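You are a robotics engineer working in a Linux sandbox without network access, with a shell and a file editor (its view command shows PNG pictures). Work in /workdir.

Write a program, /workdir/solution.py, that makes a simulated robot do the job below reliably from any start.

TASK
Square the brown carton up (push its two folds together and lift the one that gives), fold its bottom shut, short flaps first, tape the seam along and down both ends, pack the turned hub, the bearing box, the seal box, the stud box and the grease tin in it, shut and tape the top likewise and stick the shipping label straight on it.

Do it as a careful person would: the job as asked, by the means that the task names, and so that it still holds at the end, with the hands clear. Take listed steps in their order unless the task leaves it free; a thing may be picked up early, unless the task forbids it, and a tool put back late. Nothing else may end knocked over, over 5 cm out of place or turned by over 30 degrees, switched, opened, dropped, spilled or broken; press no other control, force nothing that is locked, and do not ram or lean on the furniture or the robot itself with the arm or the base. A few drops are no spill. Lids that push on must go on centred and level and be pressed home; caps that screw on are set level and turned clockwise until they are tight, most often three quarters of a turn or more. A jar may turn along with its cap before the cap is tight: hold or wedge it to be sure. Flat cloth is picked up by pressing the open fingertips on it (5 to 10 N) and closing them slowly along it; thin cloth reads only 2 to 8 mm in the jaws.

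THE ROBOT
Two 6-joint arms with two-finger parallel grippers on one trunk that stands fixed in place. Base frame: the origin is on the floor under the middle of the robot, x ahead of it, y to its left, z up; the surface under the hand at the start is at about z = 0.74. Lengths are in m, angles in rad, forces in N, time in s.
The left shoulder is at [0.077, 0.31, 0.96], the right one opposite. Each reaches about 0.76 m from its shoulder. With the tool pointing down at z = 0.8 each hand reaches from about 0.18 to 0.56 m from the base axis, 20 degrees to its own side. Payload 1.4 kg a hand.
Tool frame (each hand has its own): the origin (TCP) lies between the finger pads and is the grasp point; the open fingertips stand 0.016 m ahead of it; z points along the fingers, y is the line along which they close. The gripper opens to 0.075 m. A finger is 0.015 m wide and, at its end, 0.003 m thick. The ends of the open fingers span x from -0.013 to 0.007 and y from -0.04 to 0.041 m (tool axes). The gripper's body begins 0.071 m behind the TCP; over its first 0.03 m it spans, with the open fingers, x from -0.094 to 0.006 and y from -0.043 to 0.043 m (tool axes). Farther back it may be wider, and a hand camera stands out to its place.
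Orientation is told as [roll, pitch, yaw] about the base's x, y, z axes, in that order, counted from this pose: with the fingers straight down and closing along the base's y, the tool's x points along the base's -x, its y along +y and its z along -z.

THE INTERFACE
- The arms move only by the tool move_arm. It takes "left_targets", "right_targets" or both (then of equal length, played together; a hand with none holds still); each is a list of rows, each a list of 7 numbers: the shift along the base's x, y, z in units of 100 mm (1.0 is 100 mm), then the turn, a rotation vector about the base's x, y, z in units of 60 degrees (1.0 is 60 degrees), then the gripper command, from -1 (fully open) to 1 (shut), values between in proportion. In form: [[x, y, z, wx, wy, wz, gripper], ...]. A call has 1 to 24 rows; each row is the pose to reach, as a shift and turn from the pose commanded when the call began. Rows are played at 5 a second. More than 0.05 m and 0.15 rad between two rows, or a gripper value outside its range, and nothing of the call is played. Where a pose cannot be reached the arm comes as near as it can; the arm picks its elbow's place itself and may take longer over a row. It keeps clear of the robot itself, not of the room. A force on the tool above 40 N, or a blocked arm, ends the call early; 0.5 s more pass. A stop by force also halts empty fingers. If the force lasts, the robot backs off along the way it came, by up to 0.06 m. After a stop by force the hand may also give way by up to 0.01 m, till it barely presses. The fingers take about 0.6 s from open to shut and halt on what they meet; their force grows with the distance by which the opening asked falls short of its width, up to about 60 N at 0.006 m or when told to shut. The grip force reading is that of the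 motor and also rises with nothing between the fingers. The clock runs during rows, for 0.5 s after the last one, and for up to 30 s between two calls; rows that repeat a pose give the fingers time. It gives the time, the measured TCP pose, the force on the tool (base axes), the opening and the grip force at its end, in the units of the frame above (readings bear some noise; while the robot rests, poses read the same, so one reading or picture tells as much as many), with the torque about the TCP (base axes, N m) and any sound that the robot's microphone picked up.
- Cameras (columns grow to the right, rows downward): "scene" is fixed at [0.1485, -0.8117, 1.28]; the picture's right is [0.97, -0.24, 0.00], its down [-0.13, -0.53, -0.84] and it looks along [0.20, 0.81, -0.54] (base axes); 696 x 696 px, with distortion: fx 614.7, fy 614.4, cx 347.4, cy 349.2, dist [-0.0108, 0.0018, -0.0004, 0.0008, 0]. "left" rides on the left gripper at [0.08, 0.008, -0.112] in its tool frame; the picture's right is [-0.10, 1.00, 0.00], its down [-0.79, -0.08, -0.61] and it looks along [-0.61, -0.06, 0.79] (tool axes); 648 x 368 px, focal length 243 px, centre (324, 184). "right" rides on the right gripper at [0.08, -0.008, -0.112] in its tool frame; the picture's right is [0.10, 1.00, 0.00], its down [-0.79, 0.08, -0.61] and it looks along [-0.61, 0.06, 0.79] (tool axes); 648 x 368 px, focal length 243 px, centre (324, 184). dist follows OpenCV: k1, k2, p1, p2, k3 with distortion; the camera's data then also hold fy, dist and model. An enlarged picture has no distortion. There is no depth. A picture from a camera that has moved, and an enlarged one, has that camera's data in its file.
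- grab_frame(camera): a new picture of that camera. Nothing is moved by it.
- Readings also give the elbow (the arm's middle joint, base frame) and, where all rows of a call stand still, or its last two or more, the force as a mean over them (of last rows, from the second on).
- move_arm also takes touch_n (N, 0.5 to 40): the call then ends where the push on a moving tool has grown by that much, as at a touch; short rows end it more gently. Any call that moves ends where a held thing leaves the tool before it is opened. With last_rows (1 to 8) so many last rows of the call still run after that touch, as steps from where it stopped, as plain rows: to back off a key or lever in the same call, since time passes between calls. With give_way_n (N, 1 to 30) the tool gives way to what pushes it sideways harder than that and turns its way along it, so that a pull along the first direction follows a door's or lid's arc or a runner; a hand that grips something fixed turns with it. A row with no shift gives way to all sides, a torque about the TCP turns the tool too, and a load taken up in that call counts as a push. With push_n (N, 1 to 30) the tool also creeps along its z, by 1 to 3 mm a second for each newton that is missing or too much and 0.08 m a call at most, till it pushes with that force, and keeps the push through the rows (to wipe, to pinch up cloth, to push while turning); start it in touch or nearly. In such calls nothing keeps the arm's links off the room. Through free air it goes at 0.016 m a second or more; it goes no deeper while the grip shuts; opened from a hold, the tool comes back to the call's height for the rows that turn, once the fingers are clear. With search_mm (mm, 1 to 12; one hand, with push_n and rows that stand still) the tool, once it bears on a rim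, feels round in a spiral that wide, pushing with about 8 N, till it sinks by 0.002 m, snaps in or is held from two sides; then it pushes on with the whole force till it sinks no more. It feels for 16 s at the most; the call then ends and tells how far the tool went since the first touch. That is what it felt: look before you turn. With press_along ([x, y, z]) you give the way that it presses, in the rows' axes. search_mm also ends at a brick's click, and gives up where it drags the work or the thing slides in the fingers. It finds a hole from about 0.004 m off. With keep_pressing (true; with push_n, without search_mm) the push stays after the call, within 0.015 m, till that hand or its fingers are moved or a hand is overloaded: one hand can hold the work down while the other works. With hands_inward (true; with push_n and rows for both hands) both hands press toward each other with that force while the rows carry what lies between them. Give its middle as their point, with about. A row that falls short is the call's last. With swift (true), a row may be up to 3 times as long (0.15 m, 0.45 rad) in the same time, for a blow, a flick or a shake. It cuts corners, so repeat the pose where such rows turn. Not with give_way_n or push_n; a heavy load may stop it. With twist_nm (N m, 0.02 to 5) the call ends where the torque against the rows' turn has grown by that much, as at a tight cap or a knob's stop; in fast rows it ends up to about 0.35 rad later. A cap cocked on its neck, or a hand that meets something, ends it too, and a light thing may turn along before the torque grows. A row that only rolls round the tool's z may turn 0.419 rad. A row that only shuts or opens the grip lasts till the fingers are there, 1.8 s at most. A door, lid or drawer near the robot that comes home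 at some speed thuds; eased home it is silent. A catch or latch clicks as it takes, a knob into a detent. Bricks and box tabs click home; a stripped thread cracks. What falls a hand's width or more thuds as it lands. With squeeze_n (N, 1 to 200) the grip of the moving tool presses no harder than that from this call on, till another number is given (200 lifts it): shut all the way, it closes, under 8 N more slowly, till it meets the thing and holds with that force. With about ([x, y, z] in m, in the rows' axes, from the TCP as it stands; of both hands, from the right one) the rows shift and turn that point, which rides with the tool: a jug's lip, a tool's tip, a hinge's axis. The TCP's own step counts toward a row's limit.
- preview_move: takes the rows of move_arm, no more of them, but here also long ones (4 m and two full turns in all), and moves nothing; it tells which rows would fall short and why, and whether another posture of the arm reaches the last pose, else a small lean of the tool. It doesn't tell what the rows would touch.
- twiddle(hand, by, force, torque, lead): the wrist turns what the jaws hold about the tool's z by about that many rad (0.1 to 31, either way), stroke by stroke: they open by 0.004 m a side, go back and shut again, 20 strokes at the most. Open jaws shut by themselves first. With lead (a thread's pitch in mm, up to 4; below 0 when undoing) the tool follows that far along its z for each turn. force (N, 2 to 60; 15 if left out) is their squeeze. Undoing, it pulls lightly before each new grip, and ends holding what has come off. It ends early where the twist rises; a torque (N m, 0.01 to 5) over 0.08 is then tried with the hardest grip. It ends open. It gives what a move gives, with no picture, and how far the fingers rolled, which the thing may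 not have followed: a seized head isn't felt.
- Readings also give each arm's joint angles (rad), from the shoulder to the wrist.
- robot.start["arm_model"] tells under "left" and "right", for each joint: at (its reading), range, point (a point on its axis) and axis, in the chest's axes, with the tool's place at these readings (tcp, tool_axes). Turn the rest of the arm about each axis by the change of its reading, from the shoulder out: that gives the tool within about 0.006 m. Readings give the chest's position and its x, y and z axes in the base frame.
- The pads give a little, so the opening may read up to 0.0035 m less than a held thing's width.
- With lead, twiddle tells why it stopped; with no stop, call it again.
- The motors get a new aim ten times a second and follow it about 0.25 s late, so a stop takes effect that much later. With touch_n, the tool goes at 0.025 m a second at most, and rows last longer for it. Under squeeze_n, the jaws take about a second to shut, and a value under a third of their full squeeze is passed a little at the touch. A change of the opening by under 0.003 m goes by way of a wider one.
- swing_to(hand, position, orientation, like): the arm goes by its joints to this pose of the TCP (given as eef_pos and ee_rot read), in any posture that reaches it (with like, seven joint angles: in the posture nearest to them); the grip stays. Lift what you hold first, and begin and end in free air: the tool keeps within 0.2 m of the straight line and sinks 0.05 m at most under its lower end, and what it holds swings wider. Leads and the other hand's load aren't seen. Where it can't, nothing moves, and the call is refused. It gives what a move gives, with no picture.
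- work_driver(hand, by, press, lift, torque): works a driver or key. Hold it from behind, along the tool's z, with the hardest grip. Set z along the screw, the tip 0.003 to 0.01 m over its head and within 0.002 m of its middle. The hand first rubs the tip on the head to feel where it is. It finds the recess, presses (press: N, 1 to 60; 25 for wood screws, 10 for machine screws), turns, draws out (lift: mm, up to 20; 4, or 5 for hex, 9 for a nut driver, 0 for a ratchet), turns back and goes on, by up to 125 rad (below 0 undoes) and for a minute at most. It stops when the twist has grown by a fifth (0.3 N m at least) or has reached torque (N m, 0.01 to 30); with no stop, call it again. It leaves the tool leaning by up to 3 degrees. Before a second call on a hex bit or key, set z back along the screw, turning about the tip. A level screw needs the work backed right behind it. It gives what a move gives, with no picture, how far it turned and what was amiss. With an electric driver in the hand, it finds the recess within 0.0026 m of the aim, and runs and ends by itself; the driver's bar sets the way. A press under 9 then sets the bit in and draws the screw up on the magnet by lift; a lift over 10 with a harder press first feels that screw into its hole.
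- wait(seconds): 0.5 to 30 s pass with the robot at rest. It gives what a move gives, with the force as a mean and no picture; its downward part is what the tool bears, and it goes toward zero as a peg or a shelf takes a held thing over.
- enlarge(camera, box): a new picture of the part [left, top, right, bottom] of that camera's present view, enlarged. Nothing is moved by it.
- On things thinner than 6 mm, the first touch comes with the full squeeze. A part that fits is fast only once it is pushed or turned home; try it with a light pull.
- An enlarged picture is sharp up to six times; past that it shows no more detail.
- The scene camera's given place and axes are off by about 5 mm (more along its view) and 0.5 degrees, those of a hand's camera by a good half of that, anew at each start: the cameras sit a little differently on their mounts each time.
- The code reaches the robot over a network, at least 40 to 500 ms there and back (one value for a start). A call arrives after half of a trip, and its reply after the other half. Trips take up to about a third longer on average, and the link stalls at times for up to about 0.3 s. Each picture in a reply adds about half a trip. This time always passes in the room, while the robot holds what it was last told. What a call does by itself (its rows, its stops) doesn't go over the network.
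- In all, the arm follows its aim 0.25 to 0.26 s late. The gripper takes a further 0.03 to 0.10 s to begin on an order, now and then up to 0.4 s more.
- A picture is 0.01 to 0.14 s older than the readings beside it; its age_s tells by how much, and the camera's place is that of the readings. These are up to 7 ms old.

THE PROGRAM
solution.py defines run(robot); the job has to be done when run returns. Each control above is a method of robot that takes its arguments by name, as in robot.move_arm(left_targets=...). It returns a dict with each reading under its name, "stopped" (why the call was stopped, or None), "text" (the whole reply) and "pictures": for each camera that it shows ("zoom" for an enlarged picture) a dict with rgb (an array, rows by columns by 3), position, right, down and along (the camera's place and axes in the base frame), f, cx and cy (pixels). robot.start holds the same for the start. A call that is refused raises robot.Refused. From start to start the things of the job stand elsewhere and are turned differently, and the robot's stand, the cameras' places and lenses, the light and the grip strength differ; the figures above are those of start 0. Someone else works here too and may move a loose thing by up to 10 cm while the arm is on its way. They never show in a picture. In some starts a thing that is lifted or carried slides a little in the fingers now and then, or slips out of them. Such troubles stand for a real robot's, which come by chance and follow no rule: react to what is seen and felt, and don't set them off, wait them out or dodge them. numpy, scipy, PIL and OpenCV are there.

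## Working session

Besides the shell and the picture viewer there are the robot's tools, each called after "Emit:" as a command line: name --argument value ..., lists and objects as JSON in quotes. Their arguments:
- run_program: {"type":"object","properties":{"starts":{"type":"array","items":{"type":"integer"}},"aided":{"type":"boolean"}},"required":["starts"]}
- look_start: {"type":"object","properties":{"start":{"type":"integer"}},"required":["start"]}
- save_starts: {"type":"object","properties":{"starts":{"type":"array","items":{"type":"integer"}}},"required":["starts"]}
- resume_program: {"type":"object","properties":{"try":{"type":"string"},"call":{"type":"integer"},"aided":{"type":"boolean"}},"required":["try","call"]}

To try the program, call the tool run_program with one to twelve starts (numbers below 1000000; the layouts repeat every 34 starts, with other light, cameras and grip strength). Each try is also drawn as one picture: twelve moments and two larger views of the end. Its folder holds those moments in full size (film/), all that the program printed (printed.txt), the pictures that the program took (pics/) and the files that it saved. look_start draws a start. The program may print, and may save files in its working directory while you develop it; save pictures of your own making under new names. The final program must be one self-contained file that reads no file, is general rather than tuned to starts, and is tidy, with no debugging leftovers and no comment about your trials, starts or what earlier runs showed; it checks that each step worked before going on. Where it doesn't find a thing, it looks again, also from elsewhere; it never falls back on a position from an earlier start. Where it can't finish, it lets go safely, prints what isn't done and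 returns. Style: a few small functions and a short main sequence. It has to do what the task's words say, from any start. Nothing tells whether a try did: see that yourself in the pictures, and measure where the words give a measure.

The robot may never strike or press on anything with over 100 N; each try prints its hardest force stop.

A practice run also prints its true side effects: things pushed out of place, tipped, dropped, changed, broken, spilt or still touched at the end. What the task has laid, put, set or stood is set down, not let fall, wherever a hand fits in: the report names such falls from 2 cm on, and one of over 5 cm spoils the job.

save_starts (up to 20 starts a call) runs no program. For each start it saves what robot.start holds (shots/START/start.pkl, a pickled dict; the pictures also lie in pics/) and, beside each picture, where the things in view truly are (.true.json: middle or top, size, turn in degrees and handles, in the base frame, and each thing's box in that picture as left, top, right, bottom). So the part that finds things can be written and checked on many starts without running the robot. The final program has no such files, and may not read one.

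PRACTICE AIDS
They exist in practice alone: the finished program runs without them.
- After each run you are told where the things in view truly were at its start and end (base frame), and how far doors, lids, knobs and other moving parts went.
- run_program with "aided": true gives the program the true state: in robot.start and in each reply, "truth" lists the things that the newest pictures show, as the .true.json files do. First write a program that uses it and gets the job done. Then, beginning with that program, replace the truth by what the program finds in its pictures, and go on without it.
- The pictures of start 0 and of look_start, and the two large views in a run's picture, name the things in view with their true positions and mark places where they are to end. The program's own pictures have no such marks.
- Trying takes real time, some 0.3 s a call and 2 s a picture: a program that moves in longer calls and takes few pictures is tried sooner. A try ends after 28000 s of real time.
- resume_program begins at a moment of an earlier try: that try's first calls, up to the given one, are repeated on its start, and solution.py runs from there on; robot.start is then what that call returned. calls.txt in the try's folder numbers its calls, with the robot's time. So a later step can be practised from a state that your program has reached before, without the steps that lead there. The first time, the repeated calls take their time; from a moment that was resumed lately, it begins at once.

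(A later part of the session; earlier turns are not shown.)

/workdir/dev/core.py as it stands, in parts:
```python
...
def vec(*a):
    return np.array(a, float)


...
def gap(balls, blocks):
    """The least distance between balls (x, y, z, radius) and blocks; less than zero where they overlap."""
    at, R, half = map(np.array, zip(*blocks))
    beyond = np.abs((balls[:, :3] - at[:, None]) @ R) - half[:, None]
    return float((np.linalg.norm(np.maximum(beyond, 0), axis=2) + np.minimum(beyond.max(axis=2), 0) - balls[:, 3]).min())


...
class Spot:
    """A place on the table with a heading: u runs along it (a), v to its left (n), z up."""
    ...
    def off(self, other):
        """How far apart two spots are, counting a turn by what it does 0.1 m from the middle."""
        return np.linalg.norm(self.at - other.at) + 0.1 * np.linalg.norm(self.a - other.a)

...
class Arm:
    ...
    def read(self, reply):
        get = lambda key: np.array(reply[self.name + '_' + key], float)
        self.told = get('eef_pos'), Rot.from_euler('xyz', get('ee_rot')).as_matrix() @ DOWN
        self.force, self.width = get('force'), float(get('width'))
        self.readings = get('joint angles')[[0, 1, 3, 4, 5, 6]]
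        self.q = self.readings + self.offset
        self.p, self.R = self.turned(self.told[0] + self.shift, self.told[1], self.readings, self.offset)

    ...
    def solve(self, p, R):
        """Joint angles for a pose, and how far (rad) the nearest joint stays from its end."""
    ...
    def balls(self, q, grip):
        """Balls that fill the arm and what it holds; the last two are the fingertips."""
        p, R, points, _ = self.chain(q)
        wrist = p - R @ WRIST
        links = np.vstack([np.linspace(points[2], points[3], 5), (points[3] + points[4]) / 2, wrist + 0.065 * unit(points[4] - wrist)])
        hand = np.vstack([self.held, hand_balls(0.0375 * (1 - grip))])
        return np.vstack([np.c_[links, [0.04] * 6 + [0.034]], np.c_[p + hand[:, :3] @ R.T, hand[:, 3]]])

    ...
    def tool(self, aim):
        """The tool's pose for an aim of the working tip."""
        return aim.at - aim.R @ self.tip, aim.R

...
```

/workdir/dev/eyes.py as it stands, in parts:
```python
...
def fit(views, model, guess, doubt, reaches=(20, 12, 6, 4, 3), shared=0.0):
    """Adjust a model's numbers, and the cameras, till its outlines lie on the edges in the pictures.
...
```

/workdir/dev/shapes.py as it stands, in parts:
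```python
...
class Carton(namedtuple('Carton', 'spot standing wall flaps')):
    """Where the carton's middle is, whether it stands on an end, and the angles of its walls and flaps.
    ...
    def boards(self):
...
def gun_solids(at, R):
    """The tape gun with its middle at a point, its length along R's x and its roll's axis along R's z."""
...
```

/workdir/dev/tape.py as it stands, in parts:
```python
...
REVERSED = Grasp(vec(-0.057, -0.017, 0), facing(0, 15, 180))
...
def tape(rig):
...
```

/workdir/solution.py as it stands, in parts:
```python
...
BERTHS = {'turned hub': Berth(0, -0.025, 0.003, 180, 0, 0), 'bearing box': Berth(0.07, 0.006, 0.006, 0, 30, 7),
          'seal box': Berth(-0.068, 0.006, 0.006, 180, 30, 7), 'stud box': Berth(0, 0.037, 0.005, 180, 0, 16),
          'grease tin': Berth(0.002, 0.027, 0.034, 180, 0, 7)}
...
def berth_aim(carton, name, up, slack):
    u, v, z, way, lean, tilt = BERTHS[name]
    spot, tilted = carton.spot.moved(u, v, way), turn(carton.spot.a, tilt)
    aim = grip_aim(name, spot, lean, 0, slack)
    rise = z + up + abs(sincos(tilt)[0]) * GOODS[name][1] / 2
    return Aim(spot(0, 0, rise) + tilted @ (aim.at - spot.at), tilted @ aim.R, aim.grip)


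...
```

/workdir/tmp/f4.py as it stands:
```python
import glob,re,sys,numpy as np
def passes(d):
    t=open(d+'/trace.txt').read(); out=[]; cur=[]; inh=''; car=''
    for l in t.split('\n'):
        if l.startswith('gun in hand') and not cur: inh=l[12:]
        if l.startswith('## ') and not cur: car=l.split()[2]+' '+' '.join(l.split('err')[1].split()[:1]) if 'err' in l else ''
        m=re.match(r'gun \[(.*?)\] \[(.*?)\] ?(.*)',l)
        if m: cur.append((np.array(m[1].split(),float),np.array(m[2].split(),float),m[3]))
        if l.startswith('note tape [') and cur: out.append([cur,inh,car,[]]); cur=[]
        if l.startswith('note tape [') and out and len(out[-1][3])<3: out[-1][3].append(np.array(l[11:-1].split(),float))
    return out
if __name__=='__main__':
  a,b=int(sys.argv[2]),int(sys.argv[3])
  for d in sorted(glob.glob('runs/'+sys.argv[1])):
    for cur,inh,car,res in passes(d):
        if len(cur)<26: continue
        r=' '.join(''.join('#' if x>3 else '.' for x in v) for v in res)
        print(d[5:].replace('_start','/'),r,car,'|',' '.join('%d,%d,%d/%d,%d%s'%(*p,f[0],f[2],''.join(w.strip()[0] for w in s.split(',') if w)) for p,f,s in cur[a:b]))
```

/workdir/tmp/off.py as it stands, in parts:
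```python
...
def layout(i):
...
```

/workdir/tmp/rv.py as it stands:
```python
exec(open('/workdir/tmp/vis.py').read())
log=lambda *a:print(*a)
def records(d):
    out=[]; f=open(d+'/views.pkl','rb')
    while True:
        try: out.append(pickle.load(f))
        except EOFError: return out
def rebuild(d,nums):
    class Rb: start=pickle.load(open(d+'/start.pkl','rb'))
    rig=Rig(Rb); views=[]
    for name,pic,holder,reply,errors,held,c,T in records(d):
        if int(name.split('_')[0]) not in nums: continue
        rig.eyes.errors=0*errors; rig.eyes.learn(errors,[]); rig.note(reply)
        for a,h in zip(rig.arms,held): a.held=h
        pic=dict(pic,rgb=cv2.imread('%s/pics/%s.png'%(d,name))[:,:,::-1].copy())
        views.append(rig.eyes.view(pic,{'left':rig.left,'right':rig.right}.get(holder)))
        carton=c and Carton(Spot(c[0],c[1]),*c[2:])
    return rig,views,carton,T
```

```bash
cd /workdir && python3 tmp/f4.py '064_*' 0 13 | cut -c1-250 | sed -E 's/ 0\.[0-9]+,-0\.[0-9]+,-[0-9]+//' | grep -E "^064/(171|175|181|183|189)" | head -14; cat dev/eyes.py
```

```text
064/171 #####...## ### ... 3,5,-0 | 116,-3,-54/8,-3 116,-3,-43/5,-5r 115,-1,-14/5,-5r 113,0,9/-2,-5 85,2,15/1,-4 88,-2,12/1,0 86,-3,11/0,2r 63,1,11/3,4 32,1,11/3,4 0,0,11/3,3 -32,-2,12/2,2sr -49,-2,12/1,4r -73,-3,13/0,5
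064/171 #######.## ### ... 3,4,-0 | 117,0,-54/7,-2 116,-1,-43/7,-6r 116,-2,-16/4,-6r 112,0,11/-2,-4 86,2,19/2,-4 91,0,12/-1,-3r 86,-2,11/1,3 61,0,12/2,2r 32,0,11/3,3 1,-2,11/1,4sr -30,-3,12/1,3r -48,-2,13/0,5r -72,-1,13/1,5r
064/171 ########## ### ... 3,3,1 | 117,0,-56/8,-3 116,-1,-40/9,-4r 115,-1,-14/2,-7r 113,2,10/4,-1 86,1,15/0,-4 91,-1,12/3,1r 86,-3,11/2,3 64,2,11/2,4r 30,0,11/2,5r 0,-1,11/1,3r -28,-2,12/1,5r -51,-2,13/2,4r -74,-3,13/0,3rr
064/171 ########## ### #.. 3,4,-0 | 117,-1,-53/6,-5 117,-3,-41/3,-6r 116,-1,-11/3,-6r 111,2,11/-4,-5 88,2,16/2,-3 91,-1,13/3,1r 88,-3,12/2,3 65,0,12/3,4r 33,2,11/2,3r 0,0,11/0,1r -31,-2,12/2,4r -50,-3,13/2,4r -76,-4,13/2,3rr
064/175 ########## ### ... 2,-1,0 | 117,-3,-54/8,-6 116,-2,-41/5,-5r 115,-1,-8/2,-5r 112,1,6/0,-5 90,0,13/4,-2 91,0,9/-3,-3r 87,-1,9/0,3 66,-1,10/3,2r 34,0,10/3,4r 1,1,10/1,3r -35,1,11/1,5r -54,-1,11/2,5r -75,0,11/0,5r
064/175 ########## ### ... -1,-1,-0 | 117,-5,-55/5,-4 116,-5,-38/2,-5r 116,-1,-12/5,-4r 108,4,10/-1,-3 82,0,16/1,-4 88,-4,9/0,-1 85,-2,9/2,5r 66,-1,9/2,4r 29,3,9/4,4 2,0,9/2,2 -30,-3,10/2,4sr -48,-1,10/0,5r -78,1,10/1,3
064/175 ########## ### ... 0,-1,0 | 117,-3,-54/8,-4 116,-4,-41/6,-5r 115,-1,-12/2,-6r 115,0,4/1,-4 83,1,13/0,-5 87,1,10/2,1 84,-3,9/4,4r 67,-1,9/2,4 34,1,9/0,3r -2,1,10/0,2r -29,-1,10/1,3 -50,-2,10/1,2 -77,-2,10/1,3
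064/175 ########## ### ### 0,-1,-0 | 118,-3,-54/7,-4 117,-4,-40/5,-5r 117,-1,-10/4,-5r 110,1,7/-1,-4 85,1,13/3,-2 89,0,8/0,-1r 84,-2,7/-1,2r 67,1,8/2,3r 35,0,8/3,3 -1,-1,8/2,3r -31,-2,9/2,5r -51,0,10/1,6r -77,-1,10/1,3rr
064/181 ########## ### ### 4,-3,1 | 115,0,-51/8,-1 114,-1,-40/6,-6r 114,-1,-13/5,-5r 109,0,10/3,-4r 86,1,18/2,-4 92,-3,11/3,0 88,-2,10/1,4 66,3,10/2,3r 31,-1,10/1,3r 0,0,10/2,4r -34,-4,9/2,3r -52,-4,9/2,4r -74,-2,9/1,3r
064/181 ########## ### ### 4,-8,1 | 112,1,-53/8,-4r 112,-1,-40/5,-6sr 112,-1,-14/5,-5r 111,0,6/4,-2 85,0,17/1,-4 92,0,13/1,0r 87,-3,11/2,3 64,0,11/2,3r 33,0,11/2,4r -1,-1,11/1,2r -32,-3,10/1,3rr -52,-4,8/1,2r -75,-2,7/1,3r
064/183 ########## ### ### 1,-1,-0 | 119,0,-52/3,-5 119,-1,-39/6,-5r 118,-1,-12/5,-5r 113,2,10/-2,-4 85,-1,16/1,-4 90,-2,11/1,0r 86,-2,10/-2,1r 67,0,10/0,2r 34,0,11/3,5r 1,1,11/1,2r -34,-2,11/1,4r -51,-2,12/1,2r -76,-1,12/1,3rr
064/189 ########## ### #.. 5,-3,0 | 115,0,-55/9,-4 115,-1,-42/3,-6r 115,-2,-14/4,-6r 109,1,10/-1,-3 85,1,18/1,-4 91,-2,11/0,-1r 85,-3,10/-2,3 65,0,10/1,2r 33,1,11/2,3r 0,1,11/2,2r -32,-1,12/2,5rr -51,-3,12/2,4r -75,-2,12/1,2r
064/189 ########## ### #.. 5,-3,-0 | 115,0,-56/9,-4 115,-2,-42/9,-5r 115,-2,-13/4,-5r 102,4,10/-4,-6 85,1,19/1,-4 90,-3,10/0,-2r 87,-3,10/3,4 64,-1,10/3,3r 32,0,10/1,3r 2,0,10/1,3r -32,-1,11/2,3r -52,-2,11/2,5r -74,-2,11/2,4r
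064/189 ########## ### #.. 4,-3,-1 | 115,-2,-53/8,-3 115,-3,-41/5,-5r 115,-1,-11/5,-5r 102,2,11/2,-2 85,1,17/2,-4 90,-2,11/4,1r 87,-3,10/4,5 66,0,10/3,4r 34,0,11/3,4r 0,0,11/2,2r -33,-2,11/1,5r -51,-1,12/1,4r -76,-1,12/0,4r
TABLE_TINT = vec(-0.185, 0.225)
Fit = namedtuple('Fit', 'numbers spread quality errors moves')
CAMERA_DOUBT = np.r_[np.tile([0.012, 0.015, 0.02, 0.04, 0.03, 0.05] + [0.003] * 3 + [0.0015] * 3 + [0.004] * 3, 2), [0.006] * 3, [0.009] * 3]
CUBE = np.array([(x, y, z) for x in (-1, 1) for y in (-1, 1) for z in (-1, 1)], float)
BALL = np.array([v / np.linalg.norm(v) for v in np.mgrid[-1:2, -1:2, -1:2].reshape(3, -1).T if v.any()])
FINGER = np.array([(0.008, -0.002, 0.019), (-0.012, -0.002, 0.019), (0.008, 0.005, 0.019), (0.008, -0.002, -0.07),
                   (0.008, 0.028, -0.05), (-0.075, -0.002, -0.065), (-0.075, 0.03, -0.065)])
PALM = Block(vec(-0.044, 0, -0.085), np.eye(3), vec(0.052, 0.056, 0.018))


def ramp(value, low, high):
    return np.clip((value - low) / (high - low), 0, 1)


def cuboid(block):
    return block.at + (CUBE * block.half) @ block.R.T


def drum(spot, radius, low, high, u=0.0, v=0.0):
    """The corners of an upright cylinder."""
    return np.array([spot(u + radius * c, v + radius * s, z) for s, c in map(sincos, range(0, 360, 20)) for z in (low, high)])


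class View(Camera):
    """A picture sorted by colour, with the part that the robot leaves open and the ways its camera may be off."""

    def __init__(self, picture, pivot, basis, doubt):
        super().__init__(picture)
        self.pivot, self.basis, self.doubt = pivot, basis, np.repeat(doubt, 3)
        logs = np.log(cv2.GaussianBlur(self.rgb.astype(np.float32), (0, 0), 0.6) + 4)
        self.light, tint = logs.mean(axis=2), logs[..., ::2] - logs[..., 1:2]
        bluish = (np.abs(tint - TABLE_TINT) < 0.11).all(axis=2) & (self.light > 3.8)
        if bluish.mean() > 0.02:
            tint = tint + TABLE_TINT - np.median(tint[bluish], axis=0)
        self.light -= np.median(self.light[bluish]) if bluish.mean() > 0.02 else 4.6
        self.tint, self.maps, self.open = tint, {}, np.pad(np.ones_like(self.light)[3:-3, 3:-3], 3)

    def hide(self, points):
        """Leave out what lies behind the hull of these points."""
        points = points[(points - self.at) @ self.R[:, 2] > 0.02]
        if len(points) > 2:
            cv2.fillConvexPoly(self.open, cv2.convexHull(self.project(points).astype(np.int32)), 0)

    def share(self, colour):
        """How surely each pixel has this colour."""
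        if colour not in self.maps:
            self.maps[colour] = COLOURS[colour](*np.moveaxis(self.tint, 2, 0), self.light).astype(np.float32)
        return self.maps[colour]

    def sees(self, points):
        return sample(self.open, self.project(points)) * ((points - self.at) @ self.R[:, 2] > 0.03)

    def moved(self, by):
        view, R = copy(self), Rot.from_rotvec(by[3:]).as_matrix()
        view.at, view.R, view.pivot = self.pivot + R @ (self.at - self.pivot) + by[:3], R @ self.R, self.pivot + by[:3]
        return view


def hued(hue, spread, strength):
    def share(red, blue, light):
        off = np.abs((np.degrees(np.arctan2(blue, red)) - hue + 180) % 360 - 180)
        return ramp(off, spread + 6, spread - 6) * ramp(np.hypot(red, blue), 0.6 * strength, 1.4 * strength)
    return share


def table_like(red, blue, light):
    return ramp(np.hypot(red - 1.1 * TABLE_TINT[0], blue - 1.1 * TABLE_TINT[1]), 0.24, 0.12)


COLOURS = {'brown': hued(-52, 22, 0.18), 'red': hued(-5, 20, 0.45), 'yellow': hued(-80, 10, 0.5),
           'green': hued(-145, 25, 0.3), 'blue': hued(130, 20, 0.58), 'table': table_like,
           'thing': lambda *pixel: 1 - table_like(*pixel),
           'white': lambda red, blue, light: ramp(np.hypot(red, blue), 0.22, 0.12) * ramp(light, 0.15, 0.5),
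           'grey': lambda red, blue, light: ramp(np.hypot(red, blue), 0.2, 0.1) * ramp(light, -0.7, -0.4),
           'dark': lambda red, blue, light: ramp(light, -0.05, -0.4)}


def first_hits(eye, rays, hulls):
    """Which hull each ray meets first (-1 for none), and how far along it."""
    depths = np.full((len(hulls) + 1, len(rays)), 1e3)
    for k, hull in enumerate(hulls):
        slope = rays @ hull.equations[:, :3].T + 1e-12
        depth = -(hull.equations @ np.r_[eye, 1]) / slope
        enter, leave = np.where(slope < 0, depth, 0).max(axis=1), np.where(slope > 0, depth, 1e3).min(axis=1)
        depths[k + 1] = np.where(np.maximum(enter, 0) < leave, enter, 2e3)
    return depths.argmin(axis=0) - 1, depths.min(axis=0)


def contour(view, solids, hulls, spacing=0.006):
    """Points on the visible outlines of solids: as mixes of all corners, with pixel, normal and what lies to each side."""
    corners = np.vstack([points for points, _ in solids])
    rows, first = [], 0
    for k, hull in enumerate(hulls):
        front = hull.equations @ np.r_[view.at, 1] > 0
        for face, side in zip(*np.nonzero(front[:, None] & ~front[hull.neighbors])):
            i, j = np.delete(hull.simplices[face], side) + first
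            if np.cross(corners[i] - view.at, corners[j] - view.at) @ (hull.points.mean(axis=0) - view.at) < 0:
                i, j = j, i
            count = int(np.linalg.norm(corners[i] - corners[j]) / spacing + 0.3)
            rows += [(k, i, j, (step + 0.5) / count) for step in range(count)]
        first += len(hull.points)
    own, i, j, part = np.reshape(rows, (-1, 4)).T
    mix = np.eye(len(corners))[i.astype(int)] * (1 - part[:, None]) + np.eye(len(corners))[j.astype(int)] * part[:, None]
    points = mix @ corners
    pixel = view.project(points)
    along = view.project(points + 0.01 * (corners[j.astype(int)] - corners[i.astype(int)])) - pixel
    normal = along[:, ::-1] * (1, -1) / (np.linalg.norm(along, axis=1, keepdims=True) + 1e-9)
    seen = view.sees(points) > 0.5
    if not seen.any():
        return mix[seen], pixel[seen], normal[seen], own[seen], own[seen]
    mix, pixel, normal, own = mix[seen], pixel[seen], normal[seen], own[seen]
    inner, near = first_hits(view.at, view.rays(pixel - 0.05 * normal), hulls)
    outer, far = first_hits(view.at, view.rays(pixel + 2.5 * normal), hulls)
    colours = np.array([colour for _, colour in solids] + ['none'])
    seen = (inner == own) & (far > near + np.where(colours[inner] == colours[outer], 0.012, -0.001))
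    return mix[seen], pixel[seen], normal[seen], inner[seen], outer[seen]


def sample(image, pixels):
    return map_coordinates(image, (pixels[..., 1], pixels[..., 0]), order=1, mode='nearest', prefilter=False)


def find_edges(view, solids, hulls, reach):
    """For points on the outlines, where the picture has the edge that belongs there, and how clearly."""
    mix, pixel, normal, inner, outer = contour(view, solids, hulls)
    if not len(mix):
        return mix, pixel, normal, np.zeros(0)
    steps = np.arange(-reach - 3, reach + 3.1, 0.5)
    lines = pixel[:, None] + steps[:, None] * normal[:, None]
    drop = lambda values: uniform_filter1d(values[:, :-6] - values[:, 6:], 5, axis=1)
    colours = np.array([colour for _, colour in solids] + ['none'])
    clear = 0.6 * ramp(np.abs(drop(sample(view.light, lines))), 0.03, 0.3) * (reach < 7)
    for colour in set(colours[inner]):
        outline = (colours[inner] == colour) & (colours[outer] != colour)
        if outline.any():
            clear[outline] = drop(sample(view.share(colour), lines[outline]))
    clear, steps = clear * sample(view.open, lines)[:, 3:-3], steps[3:-3]
    best = (clear * (1 - 0.35 * np.abs(steps / reach))).argmax(axis=1)
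    peak = np.maximum(clear - 0.7 * clear[np.arange(len(best)), best, None], 0) * (np.abs(steps - steps[best, None]) < 2.6)
    offset = peak @ steps / (peak.sum(axis=1) + 1e-9)
    return mix, pixel + offset[:, None] * normal, normal, ramp(clear[np.arange(len(best)), best], 0.15, 0.6)


def fit(views, model, guess, doubt, reaches=(20, 12, 6, 4, 3), shared=0.0):
    """Adjust a model's numbers, and the cameras, till its outlines lie on the edges in the pictures.

    Gives the numbers, their spread, the share of the outline that was found and the cameras' shared errors."""
    count = len(guess)
    lift = np.hstack([np.vstack([view.basis for view in views]) * shared,
                      np.diag(np.concatenate([view.doubt for view in views]))]).reshape(len(views), 6, -1)
    x = np.zeros(count + lift.shape[2])
    for reach in reaches:
        numbers, moves = guess + doubt * x[:count], lift @ x[count:]
        solids = model(numbers)
        hulls = [ConvexHull(points) for points, _ in solids]
        edges = [find_edges(view.moved(move), solids, hulls, reach) for view, move in zip(views, moves)]
        clear = np.concatenate([edge[3] for edge in edges])

        def misses(solids, moves):
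            corners = np.vstack([points for points, _ in solids])
            return np.concatenate([((view.moved(move).project(mix @ corners) - found) * normal).sum(axis=1)
                                   for view, move, (mix, found, normal, _) in zip(views, moves, edges)])

        miss = misses(solids, moves)
        by_number = [(misses(model(numbers + step), moves) - miss) * 100 for step in np.diag(doubt) / 100]
        by_move = [(misses(solids, moves + step) - miss) * 1e4 for step in np.eye(6) / 1e4]
        by_move = np.einsum('kn,nkj->jn', by_move, np.repeat(lift, [len(edge[3]) for edge in edges], axis=0))
        slope, step = np.vstack([*by_number, by_move]), np.zeros(len(x))
        for width in np.geomspace(reach, reach / 4, 6):
            weight = clear / (1 + ((miss + step @ slope) / width) ** 2) ** 2 / (2 + reach ** 2 / 4)
            spread = np.linalg.inv((slope * weight) @ slope.T + np.eye(len(x)))
            step = -spread @ ((slope * weight) @ miss + x)
        x = x + step
    slack = [max(2, 0.002 * view.K[0, 0] / np.linalg.norm(solids[0][0][0] - view.at)) for view in views]
    found = clear * (np.abs(miss + step @ slope) < np.repeat(slack, [len(edge[3]) for edge in edges]))
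    return Fit(guess + doubt * x[:count], doubt * np.sqrt(np.diag(spread)[:count]), found.sum() / (len(found) + 10),
               shared * x[count:count + len(CAMERA_DOUBT)], lift @ x[count:])


class Eyes:
    """The three cameras, with what is known of their errors: each arm's joints and mount, and the fixed one's place."""

    def __init__(self, robot, arms):
        self.robot, self.arms, self.errors = robot, arms, np.zeros(len(CAMERA_DOUBT))
        self.usual = {arm: arm.levers(arm.solve(vec(0.38, arm.shoulder[1] / 2, 0.88), facing(0, 10))[0])[0] for arm in arms}
        self.scene = Camera(robot.start['pictures']['scene'])

    def view(self, picture, holder=None):
        basis, at = np.zeros((6, len(self.errors))), np.array(picture['position'], float)
        if holder:
            (pivot, R), (shifts, turns), none = holder.told, holder.levers(holder.q), np.zeros((3, 3))
            first = 15 * self.arms.index(holder)
            basis[:, first:first + 15] = np.block([[shifts - self.usual[holder], np.eye(3), R, np.cross(R.T, pivot - at).T],
                                                   [turns, none, none, R]])
            view = View(picture, pivot, basis, vec(0.0015, 0.006) * (1 + 0.5 * holder.load[0] + 0.3 * np.linalg.norm(holder.aim.push)))
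            for side in (1, -1):
                view.hide(pivot + (FINGER * (1, side, 1) + side * holder.width / 2 * Y) @ R.T)
            view.hide(pivot + cuboid(PALM) @ R.T)
        else:
            basis[:, 30:] = np.eye(6)
            view = View(picture, at, basis, (0.0005, 0.0005))
        view = view.moved(basis @ self.errors)
        for arm in self.arms:
            balls = arm.held if arm is holder else arm.balls(arm.q, jaws(arm.width))
            for ball in np.c_[arm.p + balls[:, :3] @ arm.R.T, balls[:, 3]] if arm is holder else balls:
                view.hide(ball[:3] + 1.1 * ball[3] * BALL)
        return view

    def hand(self, arm):
        return self.view(self.robot.grab_frame(camera=arm.name)['pictures'][arm.name], arm)

    def fixed(self):
        return self.view(self.robot.grab_frame(camera='scene')['pictures']['scene'])

    def close_up(self, at, size=0.5):
        """The fixed camera's view of a place, enlarged."""
        whole = vec(*self.scene.rgb.shape[1::-1])
        half = np.minimum(whole / whole.max() * size / 2 * self.scene.K[0, 0] / np.linalg.norm(at - self.scene.at), whole / 2)
        middle = np.clip(self.scene.project(at), half, whole - half)
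        box = [int(v) for v in (*(middle - half), *(middle + half))]
        return self.view(self.robot.enlarge(camera='scene', box=box)['pictures']['zoom'])

    def learn(self, errors, views):
        """Take over newly found errors; gives the views set right."""
        self.errors = self.errors + errors
        for k, arm in enumerate(self.arms):
            arm.offset = self.errors[15 * k:15 * k + 6]
            arm.shift = self.errors[15 * k + 6:15 * k + 9] - self.usual[arm] @ arm.offset
        return [view.moved(view.basis @ errors) for view in views]
```

```bash
cd /workdir && head -5 tmp/vis.py | cut -c1-200; cat > tmp/f6.py <<'E'
exec(open('/workdir/tmp/rv.py').read())
exec(open('/workdir/dev/tape.py').read())
import re,glob
for d in sorted(glob.glob('runs/'+sys.argv[1])):
    recs=records(d); done=0
    for i,r in enumerate(recs[:-2]):
        if r[0].endswith('zoom') and recs[i+1][2]=='left' and recs[i+2][2]=='right' and len(r[5][1])==0 and 0.018<r[3]['right_width']<.026 and 'red tape gun' in recs[i+2][-1]:
            nums=[int(x[0].split('_')[0]) for x in recs[i:i+3]]
            if len(set(nums))<3 or max(nums)>=999: continue
            rig,views,c,T=rebuild(d,nums); R=rig.right
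            axes=R.R@REVERSED.R.T
            pose = lambda x: (R.p + axes @ (x[:3] - Rot.from_rotvec(x[3:]).apply(REVERSED.at)), axes @ Rot.from_rotvec(x[3:]).as_matrix())
            g=T['red tape gun']; v=(np.array(g['centre'])-g['handles'][0])@axes
            out='%s %s z%.2f true: c%s pitch %.1f yaw %.1f |'%(d[-3:],nums[0],R.p[2],((g['centre']-pose(np.zeros(6))[0])@axes*1000).round(),-np.degrees(np.arctan2(v[2],v[0])),np.degrees(np.arctan2(v[1],v[0]))-11.5)
            for vs in ([views[2]],[views[0]],[views[0],views[2]]):
                f=fit(vs, lambda x: gun_solids(*pose(x)), np.zeros(6), vec(0.01, 0.005, 0.01, 0.04, 0.12, 0.04), (24, 16, 10, 6, 4, 3))
                out+=' q%.2f %s %s |'%(f.quality,(f.numbers[:3]*1000).round().astype(int),np.degrees(f.numbers[3:]).round(1))
            print(out); done+=1
            if done>=3: break
E
OMP_NUM_THREADS=1 python3 tmp/f6.py '064_*' 2>&1 | cut -c1-220
```

```text
import sys,pickle,os,json,time,glob
for f in ('core','eyes','rig','shapes','look','see'): exec(open('/workdir/dev/%s.py'%f).read())
np.set_printoptions(precision=3,suppress=True,linewidth=200)
def draw(view,solids,reach=3,k=2):
    im=cv2.resize(view.rgb[:,:,::-1],None,fx=k,fy=k,interpolation=cv2.INTER_CUBIC)
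Traceback (most recent call last):
  File "/workdir/tmp/f6.py", line 13, in <module>
    g=T['red tape gun']; v=(np.array(g['centre'])-g['handles'][0])@axes
      ~^^^^^^^^^^^^^^^^
KeyError: 'red tape gun'
```

```bash
cd /workdir && sed -i "s/g=T\['red tape gun'\];/g=recs[i+2][-1]['red tape gun'];/" tmp/f6.py && OMP_NUM_THREADS=1 python3 tmp/f6.py '064_*' 2>&1 | cut -c1-220
```

```text
171 303 z0.83 true: c[4. 6. 1.] pitch 0.4 yaw -1.2 | q0.59 [ 5 -2  1] [ 0.2 -5.8  1.9] | q0.00 [0 0 0] [0. 0. 0.] | q0.55 [ 5 -2  1] [ 0.2 -5.8  1.9] |
171 323 z1.06 true: c[ 8. -2. 10.] pitch 0.5 yaw -1.6 | q0.72 [ 4 -1  3] [ 0.1 -3.6  1.2] | q0.51 [5 1 6] [-0.6 -4.9  1.2] | q0.60 [6 1 3] [-0.7 -5.7  1.3] |
171 378 z0.84 true: c[3. 6. 0.] pitch 0.8 yaw -1.5 | q0.53 [ 5 -2  2] [ 0.1 -4.5  2.2] | q0.00 [0 0 0] [0. 0. 0.] | q0.53 [ 5 -2  2] [ 0.1 -4.5  2.2] |
175 437 z0.83 true: c[4. 4. 2.] pitch 0.3 yaw -1.6 | q0.63 [3 0 8] [ 0.1 -2.7  1.8] | q0.33 [ 1 -2 -1] [-0.2  0.7 -0.6] | q0.47 [3 0 8] [ 0.1 -2.9  1.7] |
175 456 z1.06 true: c[5. 1. 6.] pitch 5.6 yaw -0.9 | q0.56 [4 0 2] [ 0.4 -1.8  1.9] | q0.47 [3 1 9] [ 0.9 -3.1  0.1] | q0.53 [5 2 3] [ 0.1 -4.1 -0. ] |
175 509 z0.84 true: c[ 3.  5. -3.] pitch 4.4 yaw -1.1 | q0.64 [5 0 2] [ 0.1 -2.1  1.3] | q0.22 [ 1 -2  0] [ 0.3  0.5 -0.7] | q0.52 [5 0 2] [ 0.  -2.1  1.3] |
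181 277 z0.83 true: c[4. 7. 1.] pitch 0.4 yaw -1.0 | q0.58 [3 0 2] [-0.4 -4.6  0.3] | q0.28 [1 0 0] [ 0.1 -0.5  0. ] | q0.60 [2 0 3] [-0.1 -3.4  0.1] |
181 296 z1.05 true: c[ 3. -5.  2.] pitch 0.4 yaw -1.6 | q0.70 [2 0 2] [ 0.3 -4.   0.8] | q0.59 [ 0 -4 14] [-0.7  1.3  1. ] | q0.58 [ 2 -3  4] [-0.5 -3.9  1. ] |
181 351 z0.84 true: c[3. 7. 1.] pitch -0.1 yaw -0.6 | q0.64 [ 6 -1  0] [-0.5 -7.8  0.4] | q0.34 [0 0 0] [-0.1  0.4 -0.2] | q0.57 [3 1 3] [ 0.6 -3.6 -0.4] |
183 263 z0.83 true: c[ 2.  5. -3.] pitch 0.2 yaw -1.3 | q0.56 [5 0 1] [ 0.  -5.2  1.6] | q0.63 [-2  0  2] [-1.5  0.2  0.4] | q0.68 [0 3 2] [-1.4  0.3  0.2] |
183 282 z1.05 true: c[ 3. -3.  3.] pitch 0.7 yaw -1.8 | q0.64 [4 0 0] [ 0.2 -4.1  1.3] | q0.44 [-1 -2  6] [-1.1  2.8  0.1] | q0.50 [ 2 -1  7] [-1.5  1.8  1.5] |
185 278 z0.84 true: c[  4.   2. -36.] pitch 17.4 yaw -0.1 | q0.59 [  3   0 -22] [-0.7  3.9  0.3] | q0.00 [0 0 0] [0. 0. 0.] | q0.59 [  3   0 -22] [-0.7  3.9  0.3] |
185 296 z1.05 true: c[ 10.   3. -24.] pitch 17.1 yaw -0.3 | q0.51 [  5   0 -17] [ 0.4 -4.5  0.3] | q0.62 [5 4 0] [-0.2 14.9 -0.3] | q0.52 [3 3 8] [-0.7 15.4  0.4] |
185 352 z0.85 true: c[  1.  -0. -37.] pitch 17.3 yaw -0.7 | q0.65 [  4  -1 -27] [-1.3 -1.3 -0.2] | q0.00 [0 0 0] [0. 0. 0.] | q0.65 [  4  -1 -27] [-1.3 -1.3 -0.2] |
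188 346 z0.83 true: c[4. 5. 3.] pitch 0.0 yaw -0.7 | q0.64 [2 0 6] [ 0.4 -2.8  2.1] | q0.32 [ 3 -2  1] [0.3 0.9 0.8] | q0.58 [ 2 -1  6] [ 0.6 -2.5  2.1] |
189 362 z0.83 true: c[8. 4. 2.] pitch 0.5 yaw -1.0 | q0.57 [ 4 -1  4] [ 0.2 -3.2  1.9] | q0.00 [0 0 0] [0. 0. 0.] | q0.57 [ 4 -1  4] [ 0.2 -3.2  1.9] |
189 380 z1.05 true: c[ 4. -3.  3.] pitch 0.6 yaw -1.3 | q0.73 [3 1 4] [ 0.5 -3.4  1.3] | q0.53 [-1  2 11] [ 0.3 -2.1 -0.5] | q0.60 [3 1 4] [ 0.6 -3.2  1.3] |
189 433 z0.84 true: c[7. 4. 3.] pitch 1.1 yaw -0.6 | q0.52 [ 4 -1  4] [ 0.  -3.   1.9] | q0.00 [0 0 0] [0. 0. 0.] | q0.52 [ 4 -1  4] [ 0.  -3.   1.9] |
190 424 z0.83 true: c[ 5. 13. -0.] pitch 0.3 yaw -1.6 | q0.58 [ 4 -1  1] [ 0.3 -6.1  1.5] | q0.26 [-4  0 -3] [-1.  -4.5 -0. ] | q0.30 [ 2  0 -5] [-1.5 -3.5  1. ] |
190 442 z1.05 true: c[ 6. -8.  2.] pitch -0.1 yaw -2.5 | q0.65 [1 0 4] [-0.4 -2.6  0. ] | q0.52 [-4 -3 15] [ 0.7 -2.6 -0.6] | q0.53 [ 1 -1  2] [-0.4 -4.3 -0. ] |
190 495 z0.84 true: c[ 4. 13. -0.] pitch 0.2 yaw -1.4 | q0.49 [ 3 -1  3] [ 0.2 -3.4  1.8] | q0.30 [-4  0 -3] [-0.4 -3.7 -0. ] | q0.32 [ 3 -2 -5] [-0.3 -1.4  0.6] |
193 373 z0.83 true: c[12.  3. -4.] pitch 0.6 yaw 0.3 | q0.72 [ 3 -1  3] [-0.  -3.9  0.9] | q0.00 [0 0 0] [0. 0. 0.] | q0.72 [ 3 -1  3] [-0.  -3.9  0.9] |
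193 390 z1.05 true: c[14.  2.  9.] pitch 0.7 yaw -1.7 | q0.65 [ 5 -2 -2] [ 0.1 -8.   1.9] | q0.57 [10  9  9] [ 0.4 -2.2 -1.6] | q0.48 [ 9 -1 16] [ 0.2 -1.2  4.4] |
193 443 z0.84 true: c[12.  3. -4.] pitch 1.1 yaw -0.7 | q0.67 [ 4 -1  2] [ 0.  -3.7  0.5] | q0.00 [0 0 0] [0. 0. 0.] | q0.67 [ 4 -1  2] [ 0.  -3.7  0.5] |
```

```bash
cd /workdir && cat dev/look.py dev/label.py; cat > tmp/k1.py <<'E'
exec(open('/workdir/tmp/off.py').read())
rig=layout(3); R=rig.right
c=Carton(Spot((.42,-.17),-80),True,90,np.r_[0,-40,0,-40,90,90,90,90.])
names=['near','nearF','nearB','right','rightF','rightB','far','farF','farB','left','leftF','leftB']
for n in BERTHS:
  for up,slack in ((0,0),(0,.013),(.035,.013)):
    a=berth_aim(c,n,up,slack); q,room=R.solve(*R.tool(a)); B=R.balls(q,a.grip)
    out=[]
    for k,b in enumerate(c.boards()):
        if k%3==2: continue
        g=[gap(x[None],[b]) for x in B]
        if min(g)<.015: out.append('%s:b%d %.0f'%(names[k],np.argmin(g),1000*min(g)))
    print(n,up,slack,'room %.2f'%room,out)
E
OMP_NUM_THREADS=1 python3 tmp/k1.py
```

```text
def ring(radius, z, count=8):
    return np.array([ORIGIN(radius * c, radius * s, z) for s, c in map(sincos, np.arange(count) * 360 / count)])


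def inside(solids):
    """A few points well within each solid, with its colour."""
    few = lambda points: points[::2] if len(points) == 8 else points[1::6]
    return [(0.7 * few(points) + 0.3 * points.mean(axis=0), colour) for points, colour in solids]


def coloured(views, points, colour):
    """How surely these points have a colour, by all views that show them."""
    total = seen = 0.0
    for view in views:
        weight = view.sees(points)
        total, seen = total + weight * sample(view.share(colour), view.project(points)), seen + weight
    return total / (seen + 0.3)


def search(views, probes, places, headings):
    """The spot, of these places and headings, at which most probes (points and their colour) are right, and its score."""
    scores = [np.mean([np.log(0.05 + coloured(views, places[:, None] + (points - ORIGIN.at) @ turn(Z, way).T, colour).mean(axis=1))
                       for points, colour in probes], axis=0) for way in headings]
    k, j = np.unravel_index(np.argmax(scores), np.shape(scores))
    return Spot(places[j], headings[k]), float(np.exp(scores[k][j]))


def around(spot, reach, step):
    """Places on the table round a spot."""
    shifts = np.arange(-round(reach / step), round(reach / step) + 1) * step
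    return spot.at + np.array([(x, y, 0) for x in shifts for y in shifts if np.hypot(x, y) <= reach + step / 2])


def table_places(step):
    return np.array([(x, y, TABLE) for x in np.arange(0.2, 0.78, step) for y in np.arange(-0.8, 0.52, step)])


def clear_of(places, blocks):
    """The places that lie on none of these blocks."""
    for at, R, half in blocks:
        places = places[(np.abs((places - at) @ R)[:, :2] > half[:2] + 0.015).any(axis=1)]
    return places


def find(views, probes, solids, places, headings, turns=(0,), least=0.3):
    """Where a thing stands: its colours lead to it and its outline has to fit. None if it is not seen."""
    for _ in range(4):
        start, score = search(views, probes, places, headings)
        start, score = search(views, probes, around(start, 0.012, 0.004), start.heading + vec(-7, 0, 7)[:len(headings)])
        found = max((fit(views, lambda x: solids(Spot(x, x[2])), vec(*start.at[:2], start.heading + by),
                         vec(0.02, 0.02, 20), (10, 6, 4, 3, 3)) for by in turns), key=lambda found: found.quality)
        log('find', found.numbers, 'score %.2f q %.2f' % (score, found.quality))  # DEV
        if score > 0.33 and found.quality > least:
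            return Spot(found.numbers, found.numbers[2])
        places = clear_of(places, [start.block((0.03, 0.03, 0.03))])
    return None


def find_good(views, name, places):
    height = GOODS[name][2]
    rim = ring(0.015, height) if name in ROUND else np.vstack([ring(0.026, height), ring(0.024, 0.006)])
    probes = [(rim, PAINT[name]), (ring(0.014, height), 'thing')]
    plain = PAINT[name] == 'grey'
    if plain:
        probes = 2 * probes + [(pair, 'table') for pair in ring(0.04, height).reshape(4, 2, 3)]
    turns = [0] if name in ROUND else range(0, 180 if name == 'stud box' else 90, 30)
    return find(views, probes, lambda spot: good_solids(name, spot), places, [0], turns, 0.42 if plain else 0.3)


def find_gun(views, places, headings):
    probes = inside(lying_gun(ORIGIN))[1::2] + [(ring(0.046, 0.054) + (0.037, 0.0085, 0), 'brown')]
    return find(views, probes, lying_gun, places, headings)


def find_label(views, places, headings):
    paper = np.array([ORIGIN(u, v, LABEL_HEIGHT) for u in (-0.04, 0.0, 0.04) for v in (-0.024, 0.024)])
    beside = np.array([ORIGIN(u, v, 0.07) for u, v in ((0, -0.043), (0, 0.043), (0.04, -0.043), (0.04, 0.043), (0.065, 0))])
    return find(views, [(paper, 'white'), (beside, 'dark')], label_solids, places, headings)


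def free_table(views, flat, things):
    """The least and greatest x and y of the table in front of the leaflet."""
    xs, ys = np.arange(0.15, 0.85, 0.004), np.arange(-0.95, 0.65, 0.01)
    places = np.array([[(x, y, TABLE) for y in ys] for x in xs])
    bare = np.all([(np.abs((places - at) @ R)[..., :2] > half[:2] + 0.01).any(axis=2) for at, R, half in things], axis=0)
    blue, near = coloured(views, places, 'table'), bare & (np.abs(ys - flat.at[1] - 0.05) < 0.35)
    rows = (blue * near).sum(axis=1) / near.sum(axis=1)
    edge = xs[np.argmax(rows[3:] - rows[:-3]) + 2]
    white = ((coloured(views, places, 'white') > 0.5) & near).sum(axis=1)
    sides = ys[blue[(xs > edge) & (xs < edge + 0.3)].mean(axis=0) > 0.3]
    return vec(edge, sides.min()), vec(min(xs[(white > 15) & (xs > edge + 0.25)], default=0.85), sides.max())


def within(places, low, high):
    return places[((places[:, :2] > low) & (places[:, :2] < high)).all(axis=1)]


def find_flat(views):
    """The flat carton, and what its outline tells of the cameras' errors."""
    flat = flat_carton(ORIGIN)._replace(spot=ORIGIN)
    spot, _ = search(views, [(np.vstack([points for points, _ in inside(flat.solids())])[::2], 'brown')],
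                     table_places(0.025), range(-135, -44, 15))
    found = fit(views, lambda x: flat._replace(spot=Spot(x, x[2])).solids(), vec(*spot.at[:2], spot.heading),
                vec(0.03, 0.03, 15), (36, 26, 18, 12, 8, 5, 3, 3), CAMERA_DOUBT)
    return flat._replace(spot=Spot(found.numbers, found.numbers[2])), found


def fit_carton(views, carton, loose=True):
    """The carton adjusted to the pictures, and the share of its outline that they show."""
    if min(carton.flaps[[0, 2]]) > 40:
        carton, loose = carton.bent((1, 3), 90), loose * np.array([True, False, True, False])
    made = lambda x: carton._replace(spot=Spot(x, x[2]), wall=max(x[3], 0.5), flaps=np.r_[x[4:], carton.flaps[4:]])
    found = fit(views, lambda x: made(x).solids(), vec(*carton.spot.at[:2], carton.spot.heading, carton.wall, *carton.flaps[:4]),
                vec(0.02, 0.02, 10, 10, *np.where(loose * carton.standing, [20] * 4, 1.5)), (24, 16, 10, 6, 4, 3))
    return made(found.numbers), found.quality


def find_carton(views, guesses, loose):
    """The guess that fits best; if none does, the carton is sought farther afield. None if it is not seen."""
    carton, quality = max((fit_carton(views, guess, loose) for guess in guesses), key=lambda found: found[1])
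    log('carton q %.2f' % quality)  # DEV
    if quality < 0.6:
        points = np.vstack([points for points, _ in inside(carton._replace(spot=ORIGIN).solids())])[::2]
        spot = search(views, [(points, 'brown')], around(guesses[0].spot, 0.13, 0.015),
                      guesses[0].spot.heading + np.arange(-30, 31, 10))[0]
        carton, quality = max([(carton, quality)] + [fit_carton(views, guess._replace(spot=spot), loose) for guess in guesses]
                              + [fit_carton(views, guess) for guess in guesses[0].variants()],
                              key=lambda found: found[1])
        log('carton sought q %.2f' % quality)  # DEV
    return carton if quality > 0.45 else None


def fit_label(views, guess, z, droop, doubt):
    """The spot of a loose label whose near end is at a height, and the share of its outline that the views show."""
    def sheet(x):
        spot = Spot(x, x[2])
        R = spot.R @ turn(Y, x[4])
        return [(cuboid(Block(spot(-0.035, 0, x[3]) + 0.035 * R[:, 0], R, vec(0.05, 0.032, 0.0003))), 'white')]
    found = fit(views, sheet, vec(*guess.at[:2], guess.heading, z, droop), vec(0.008, 0.008, 8, 0.003, doubt), (28, 18, 10, 6, 4, 3))
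    return Spot(found.numbers, found.numbers[2]), found.quality


def taped_share(views, points, normal, across):
    """The share of these points of the carton at which a strip is redder than the card to both sides of it."""
    best = np.zeros(len(points))
    for view in views:
        band = lambda offsets: points[:, None] + np.outer(offsets, across)
        red = lambda offsets: sample(view.tint[..., 0], view.project(band(offsets))).mean(axis=1)
        seen = view.sees(band((-0.04, 0, 0.04))).min(axis=1) * (unit(view.at - points[0]) @ normal > 0.15)
        best = np.maximum(best, seen * np.min([red(side * vec(0.005, 0.01)) - red(side * vec(0.04, 0.05)) for side in (1, -1)], axis=0))
    log('note tape', (100 * best).round().astype(int))  # DEV
    return np.mean(best > 0.03)


def pinch_aim(label, z, style, back=0.0, width=0.0):
    """The aim for jaws over and under the label's near end."""
    faced = facing(label.heading + style[0], *style[1:])
    return Aim(label(-0.035, 0, z) - back * unit(faced[:, 2] * (1, 1, 0)), faced, jaws(width))


def label_style(rig, carton):
    """How the left hand can both take the label and lay it on the carton, and how easy that is."""
    L, berth = rig.left, carton.spot.moved(0, LABEL_BERTH)
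    near, shut = rig.others(('label', 'feeder', 'carton')), carton.bent(range(4), 90).hull()

    def eases(style):
        yield from (rig.ease(L, pinch_aim(rig.label, LABEL_HEIGHT + up, style, back, 0.03), near + [shut]) for up, back in ((0, 0), (0, 0.035), (0.07, 0.03)))
        yield from (rig.ease(L, pinch_aim(berth, carton.rim + 0.006, style, back), near) for back in (0, 0.04))
    return best_of([(off, lean, roll) for off in (0, -15, 15, -30) for lean in (75, 68, 82) for roll in (-90, 90)], eases, 0.1)


def take_label(rig):
    """Pinch the end that juts out and peel the label off its feeder."""
    L, before = rig.left, rig.label
    park(rig, rig.right)
    rig.travel({L: Aim(before(-0.06, 0, 0.17), facing(heading(before.at - L.shoulder), 35), OPEN)})
    label = see_label(rig, before)
    rig.pinch, ease = label_style(rig, rig.carton)
    log('note pinch', rig.pinch, ease)  # DEV
    aim = lambda up, *how: pinch_aim(label, LABEL_HEIGHT + up, rig.pinch, *how)
    rig.travel({L: aim(0.015, 0.035, 0.03)})
    for back in (0.028, 0):
        rig.follow({L: [aim(0, back, 0.03)]}, speed=0.05)
        rig.settle(L)
    rig.go(L, grip=SHUT, hold=3)
    L.work_with(FINGERTIP, NO_LOAD, [(0, 0, z, 0.035) for z in (0.04, 0.08)])
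    rig.follow({L: [aim(0.07, 0.035)]}, speed=0.04)


def lay_label(rig):
    """Lay the label on the far long flap, pin it with the right hand and draw the left one out from under it."""
    L, R = rig.arms
    aim = lambda up, *how: pinch_aim(berth, top + up, rig.pinch, *how)
    top, berth = rig.carton.rim + 0.003, rig.carton.spot.moved(0, LABEL_BERTH)
    watch = Aim(berth(0.07, 0, top + 0.11), facing(berth.heading + 150, 15), SHUT)
    goal = berth = arrive(rig, {L: aim(0.07), R: watch}).spot.moved(0, LABEL_BERTH)
    rig.follow({L: [aim(0.052)]}, speed=0.1)
    rig.settle(L)
    seen = see_held_label(rig, berth, top + 0.052)
    berth = Spot(goal.at - (seen(-0.035) - berth(-0.035)), 2 * goal.heading - seen.heading)
    for up in (0.045, 0.025, 0.012, 0.004):
        rig.follow({L: [aim(up)]}, speed=0.04)
        rig.settle(L, within=0.002, tries=1)
    rig.follow({R: [Aim(goal(0.025, 0, top + 0.02))]}, speed=0.1)
    rig.settle(R, within=0.002)
    rig.follow({R: [Aim(goal(0.025, 0, top), push=-7 * Z)]}, speed=0.04, hold=2)
    L.work_with(FINGERTIP)
    rig.follow({L: [aim(0.007, 0, 0.008)]}, hold=2)
    rig.follow({L: [aim(0.007, 0.045, 0.008)]}, speed=0.03)
    rig.follow({L: [aim(0.06, 0.07, 0.008)], R: [Aim(goal(0.025, 0, top + 0.02))]}, speed=0.1)
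    park(rig, L)


def inspect_label(rig):
    way = heading(rig.carton.spot.at - rig.right.shoulder)
    rig.travel({rig.right: Aim(Spot(rig.carton.spot(0, LABEL_BERTH), way)(-0.04, 0, rig.carton.rim + 0.11), facing(way, 12), SHUT)})
    return see_laid_label(rig)


def smooth_label(rig, label):
    """Stroke the label down from its middle to both ends, along its middle and along its edges."""
    R = rig.right
    faced = facing(heading(label.at - R.shoulder), 25)
    for v in (0, -0.021, 0.021):
        for way in (-1, 1):
            aim = lambda u, up, press=0: Aim(label(u * way, v, rig.carton.rim + 0.003 + up), faced, SHUT, -press * Z)
            rig.follow({R: [aim(0, 0.015)]}, speed=0.1)
            rig.settle(R, within=0.003)
            rig.follow({R: [aim(0, 0, 8), aim(0.02, 0, 8), aim(0.05, 0, 8), aim(0.05, 0.015)]}, speed=0.04)


def stick_label(rig):
    def lay():
        if not len(rig.left.held):
            bring(rig, station)
            take_label(rig)
        lay_label(rig)
        done.add('laid')

    def smooth():
        smooth_label(rig, inspect_label(rig))
        done.add('smoothed')
    done, station = set(), labelling_station(rig)[0]
    until(rig, 'lay the label on the carton', lambda: 'laid' in done, lay, 4)
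    until(rig, 'smooth the label down', lambda: 'smoothed' in done, smooth, 3)
    askew = inspect_label(rig).heading - rig.carton.spot.heading
    if abs(askew) > 8:
        raise Stuck(f'the label is {abs(askew):.0f} degrees askew')
turned hub 0 0 room 0.79 ['near:b19 4', 'nearF:b12 3']
turned hub 0 0.013 room 0.79 ['near:b19 -2', 'nearF:b19 -2']
turned hub 0.035 0.013 room 0.77 ['near:b23 10', 'nearF:b19 -2']
bearing box 0 0 room 0.36 ['right:b18 8', 'rightF:b18 6', 'farF:b6 8']
bearing box 0 0.013 room 0.36 ['near:b20 12', 'nearF:b18 9', 'right:b18 7', 'rightF:b18 6', 'farF:b6 8']
bearing box 0.035 0.013 room 0.36 ['nearF:b18 9']
seal box 0 0 room 0.76 ['left:b17 9', 'leftF:b17 8']
seal box 0 0.013 room 0.76 ['near:b19 12', 'nearF:b17 10', 'left:b17 8', 'leftF:b17 7']
seal box 0.035 0.013 room 0.76 ['nearF:b17 10']
stud box 0 0 room 0.77 ['far:b20 12', 'farF:b20 12', 'left:b12 13', 'leftF:b12 12']
stud box 0 0.013 room 0.77 ['far:b20 6', 'farF:b20 6', 'left:b12 13', 'leftF:b12 12']
stud box 0.035 0.013 room 0.77 ['far:b24 8', 'farF:b20 6']
grease tin 0 0 room 0.76 ['far:b22 12', 'farF:b20 5']
grease tin 0 0.013 room 0.76 ['far:b22 6', 'farF:b20 -1']
grease tin 0.035 0.013 room 0.76 ['far:b26 13', 'farF:b20 -1']
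```

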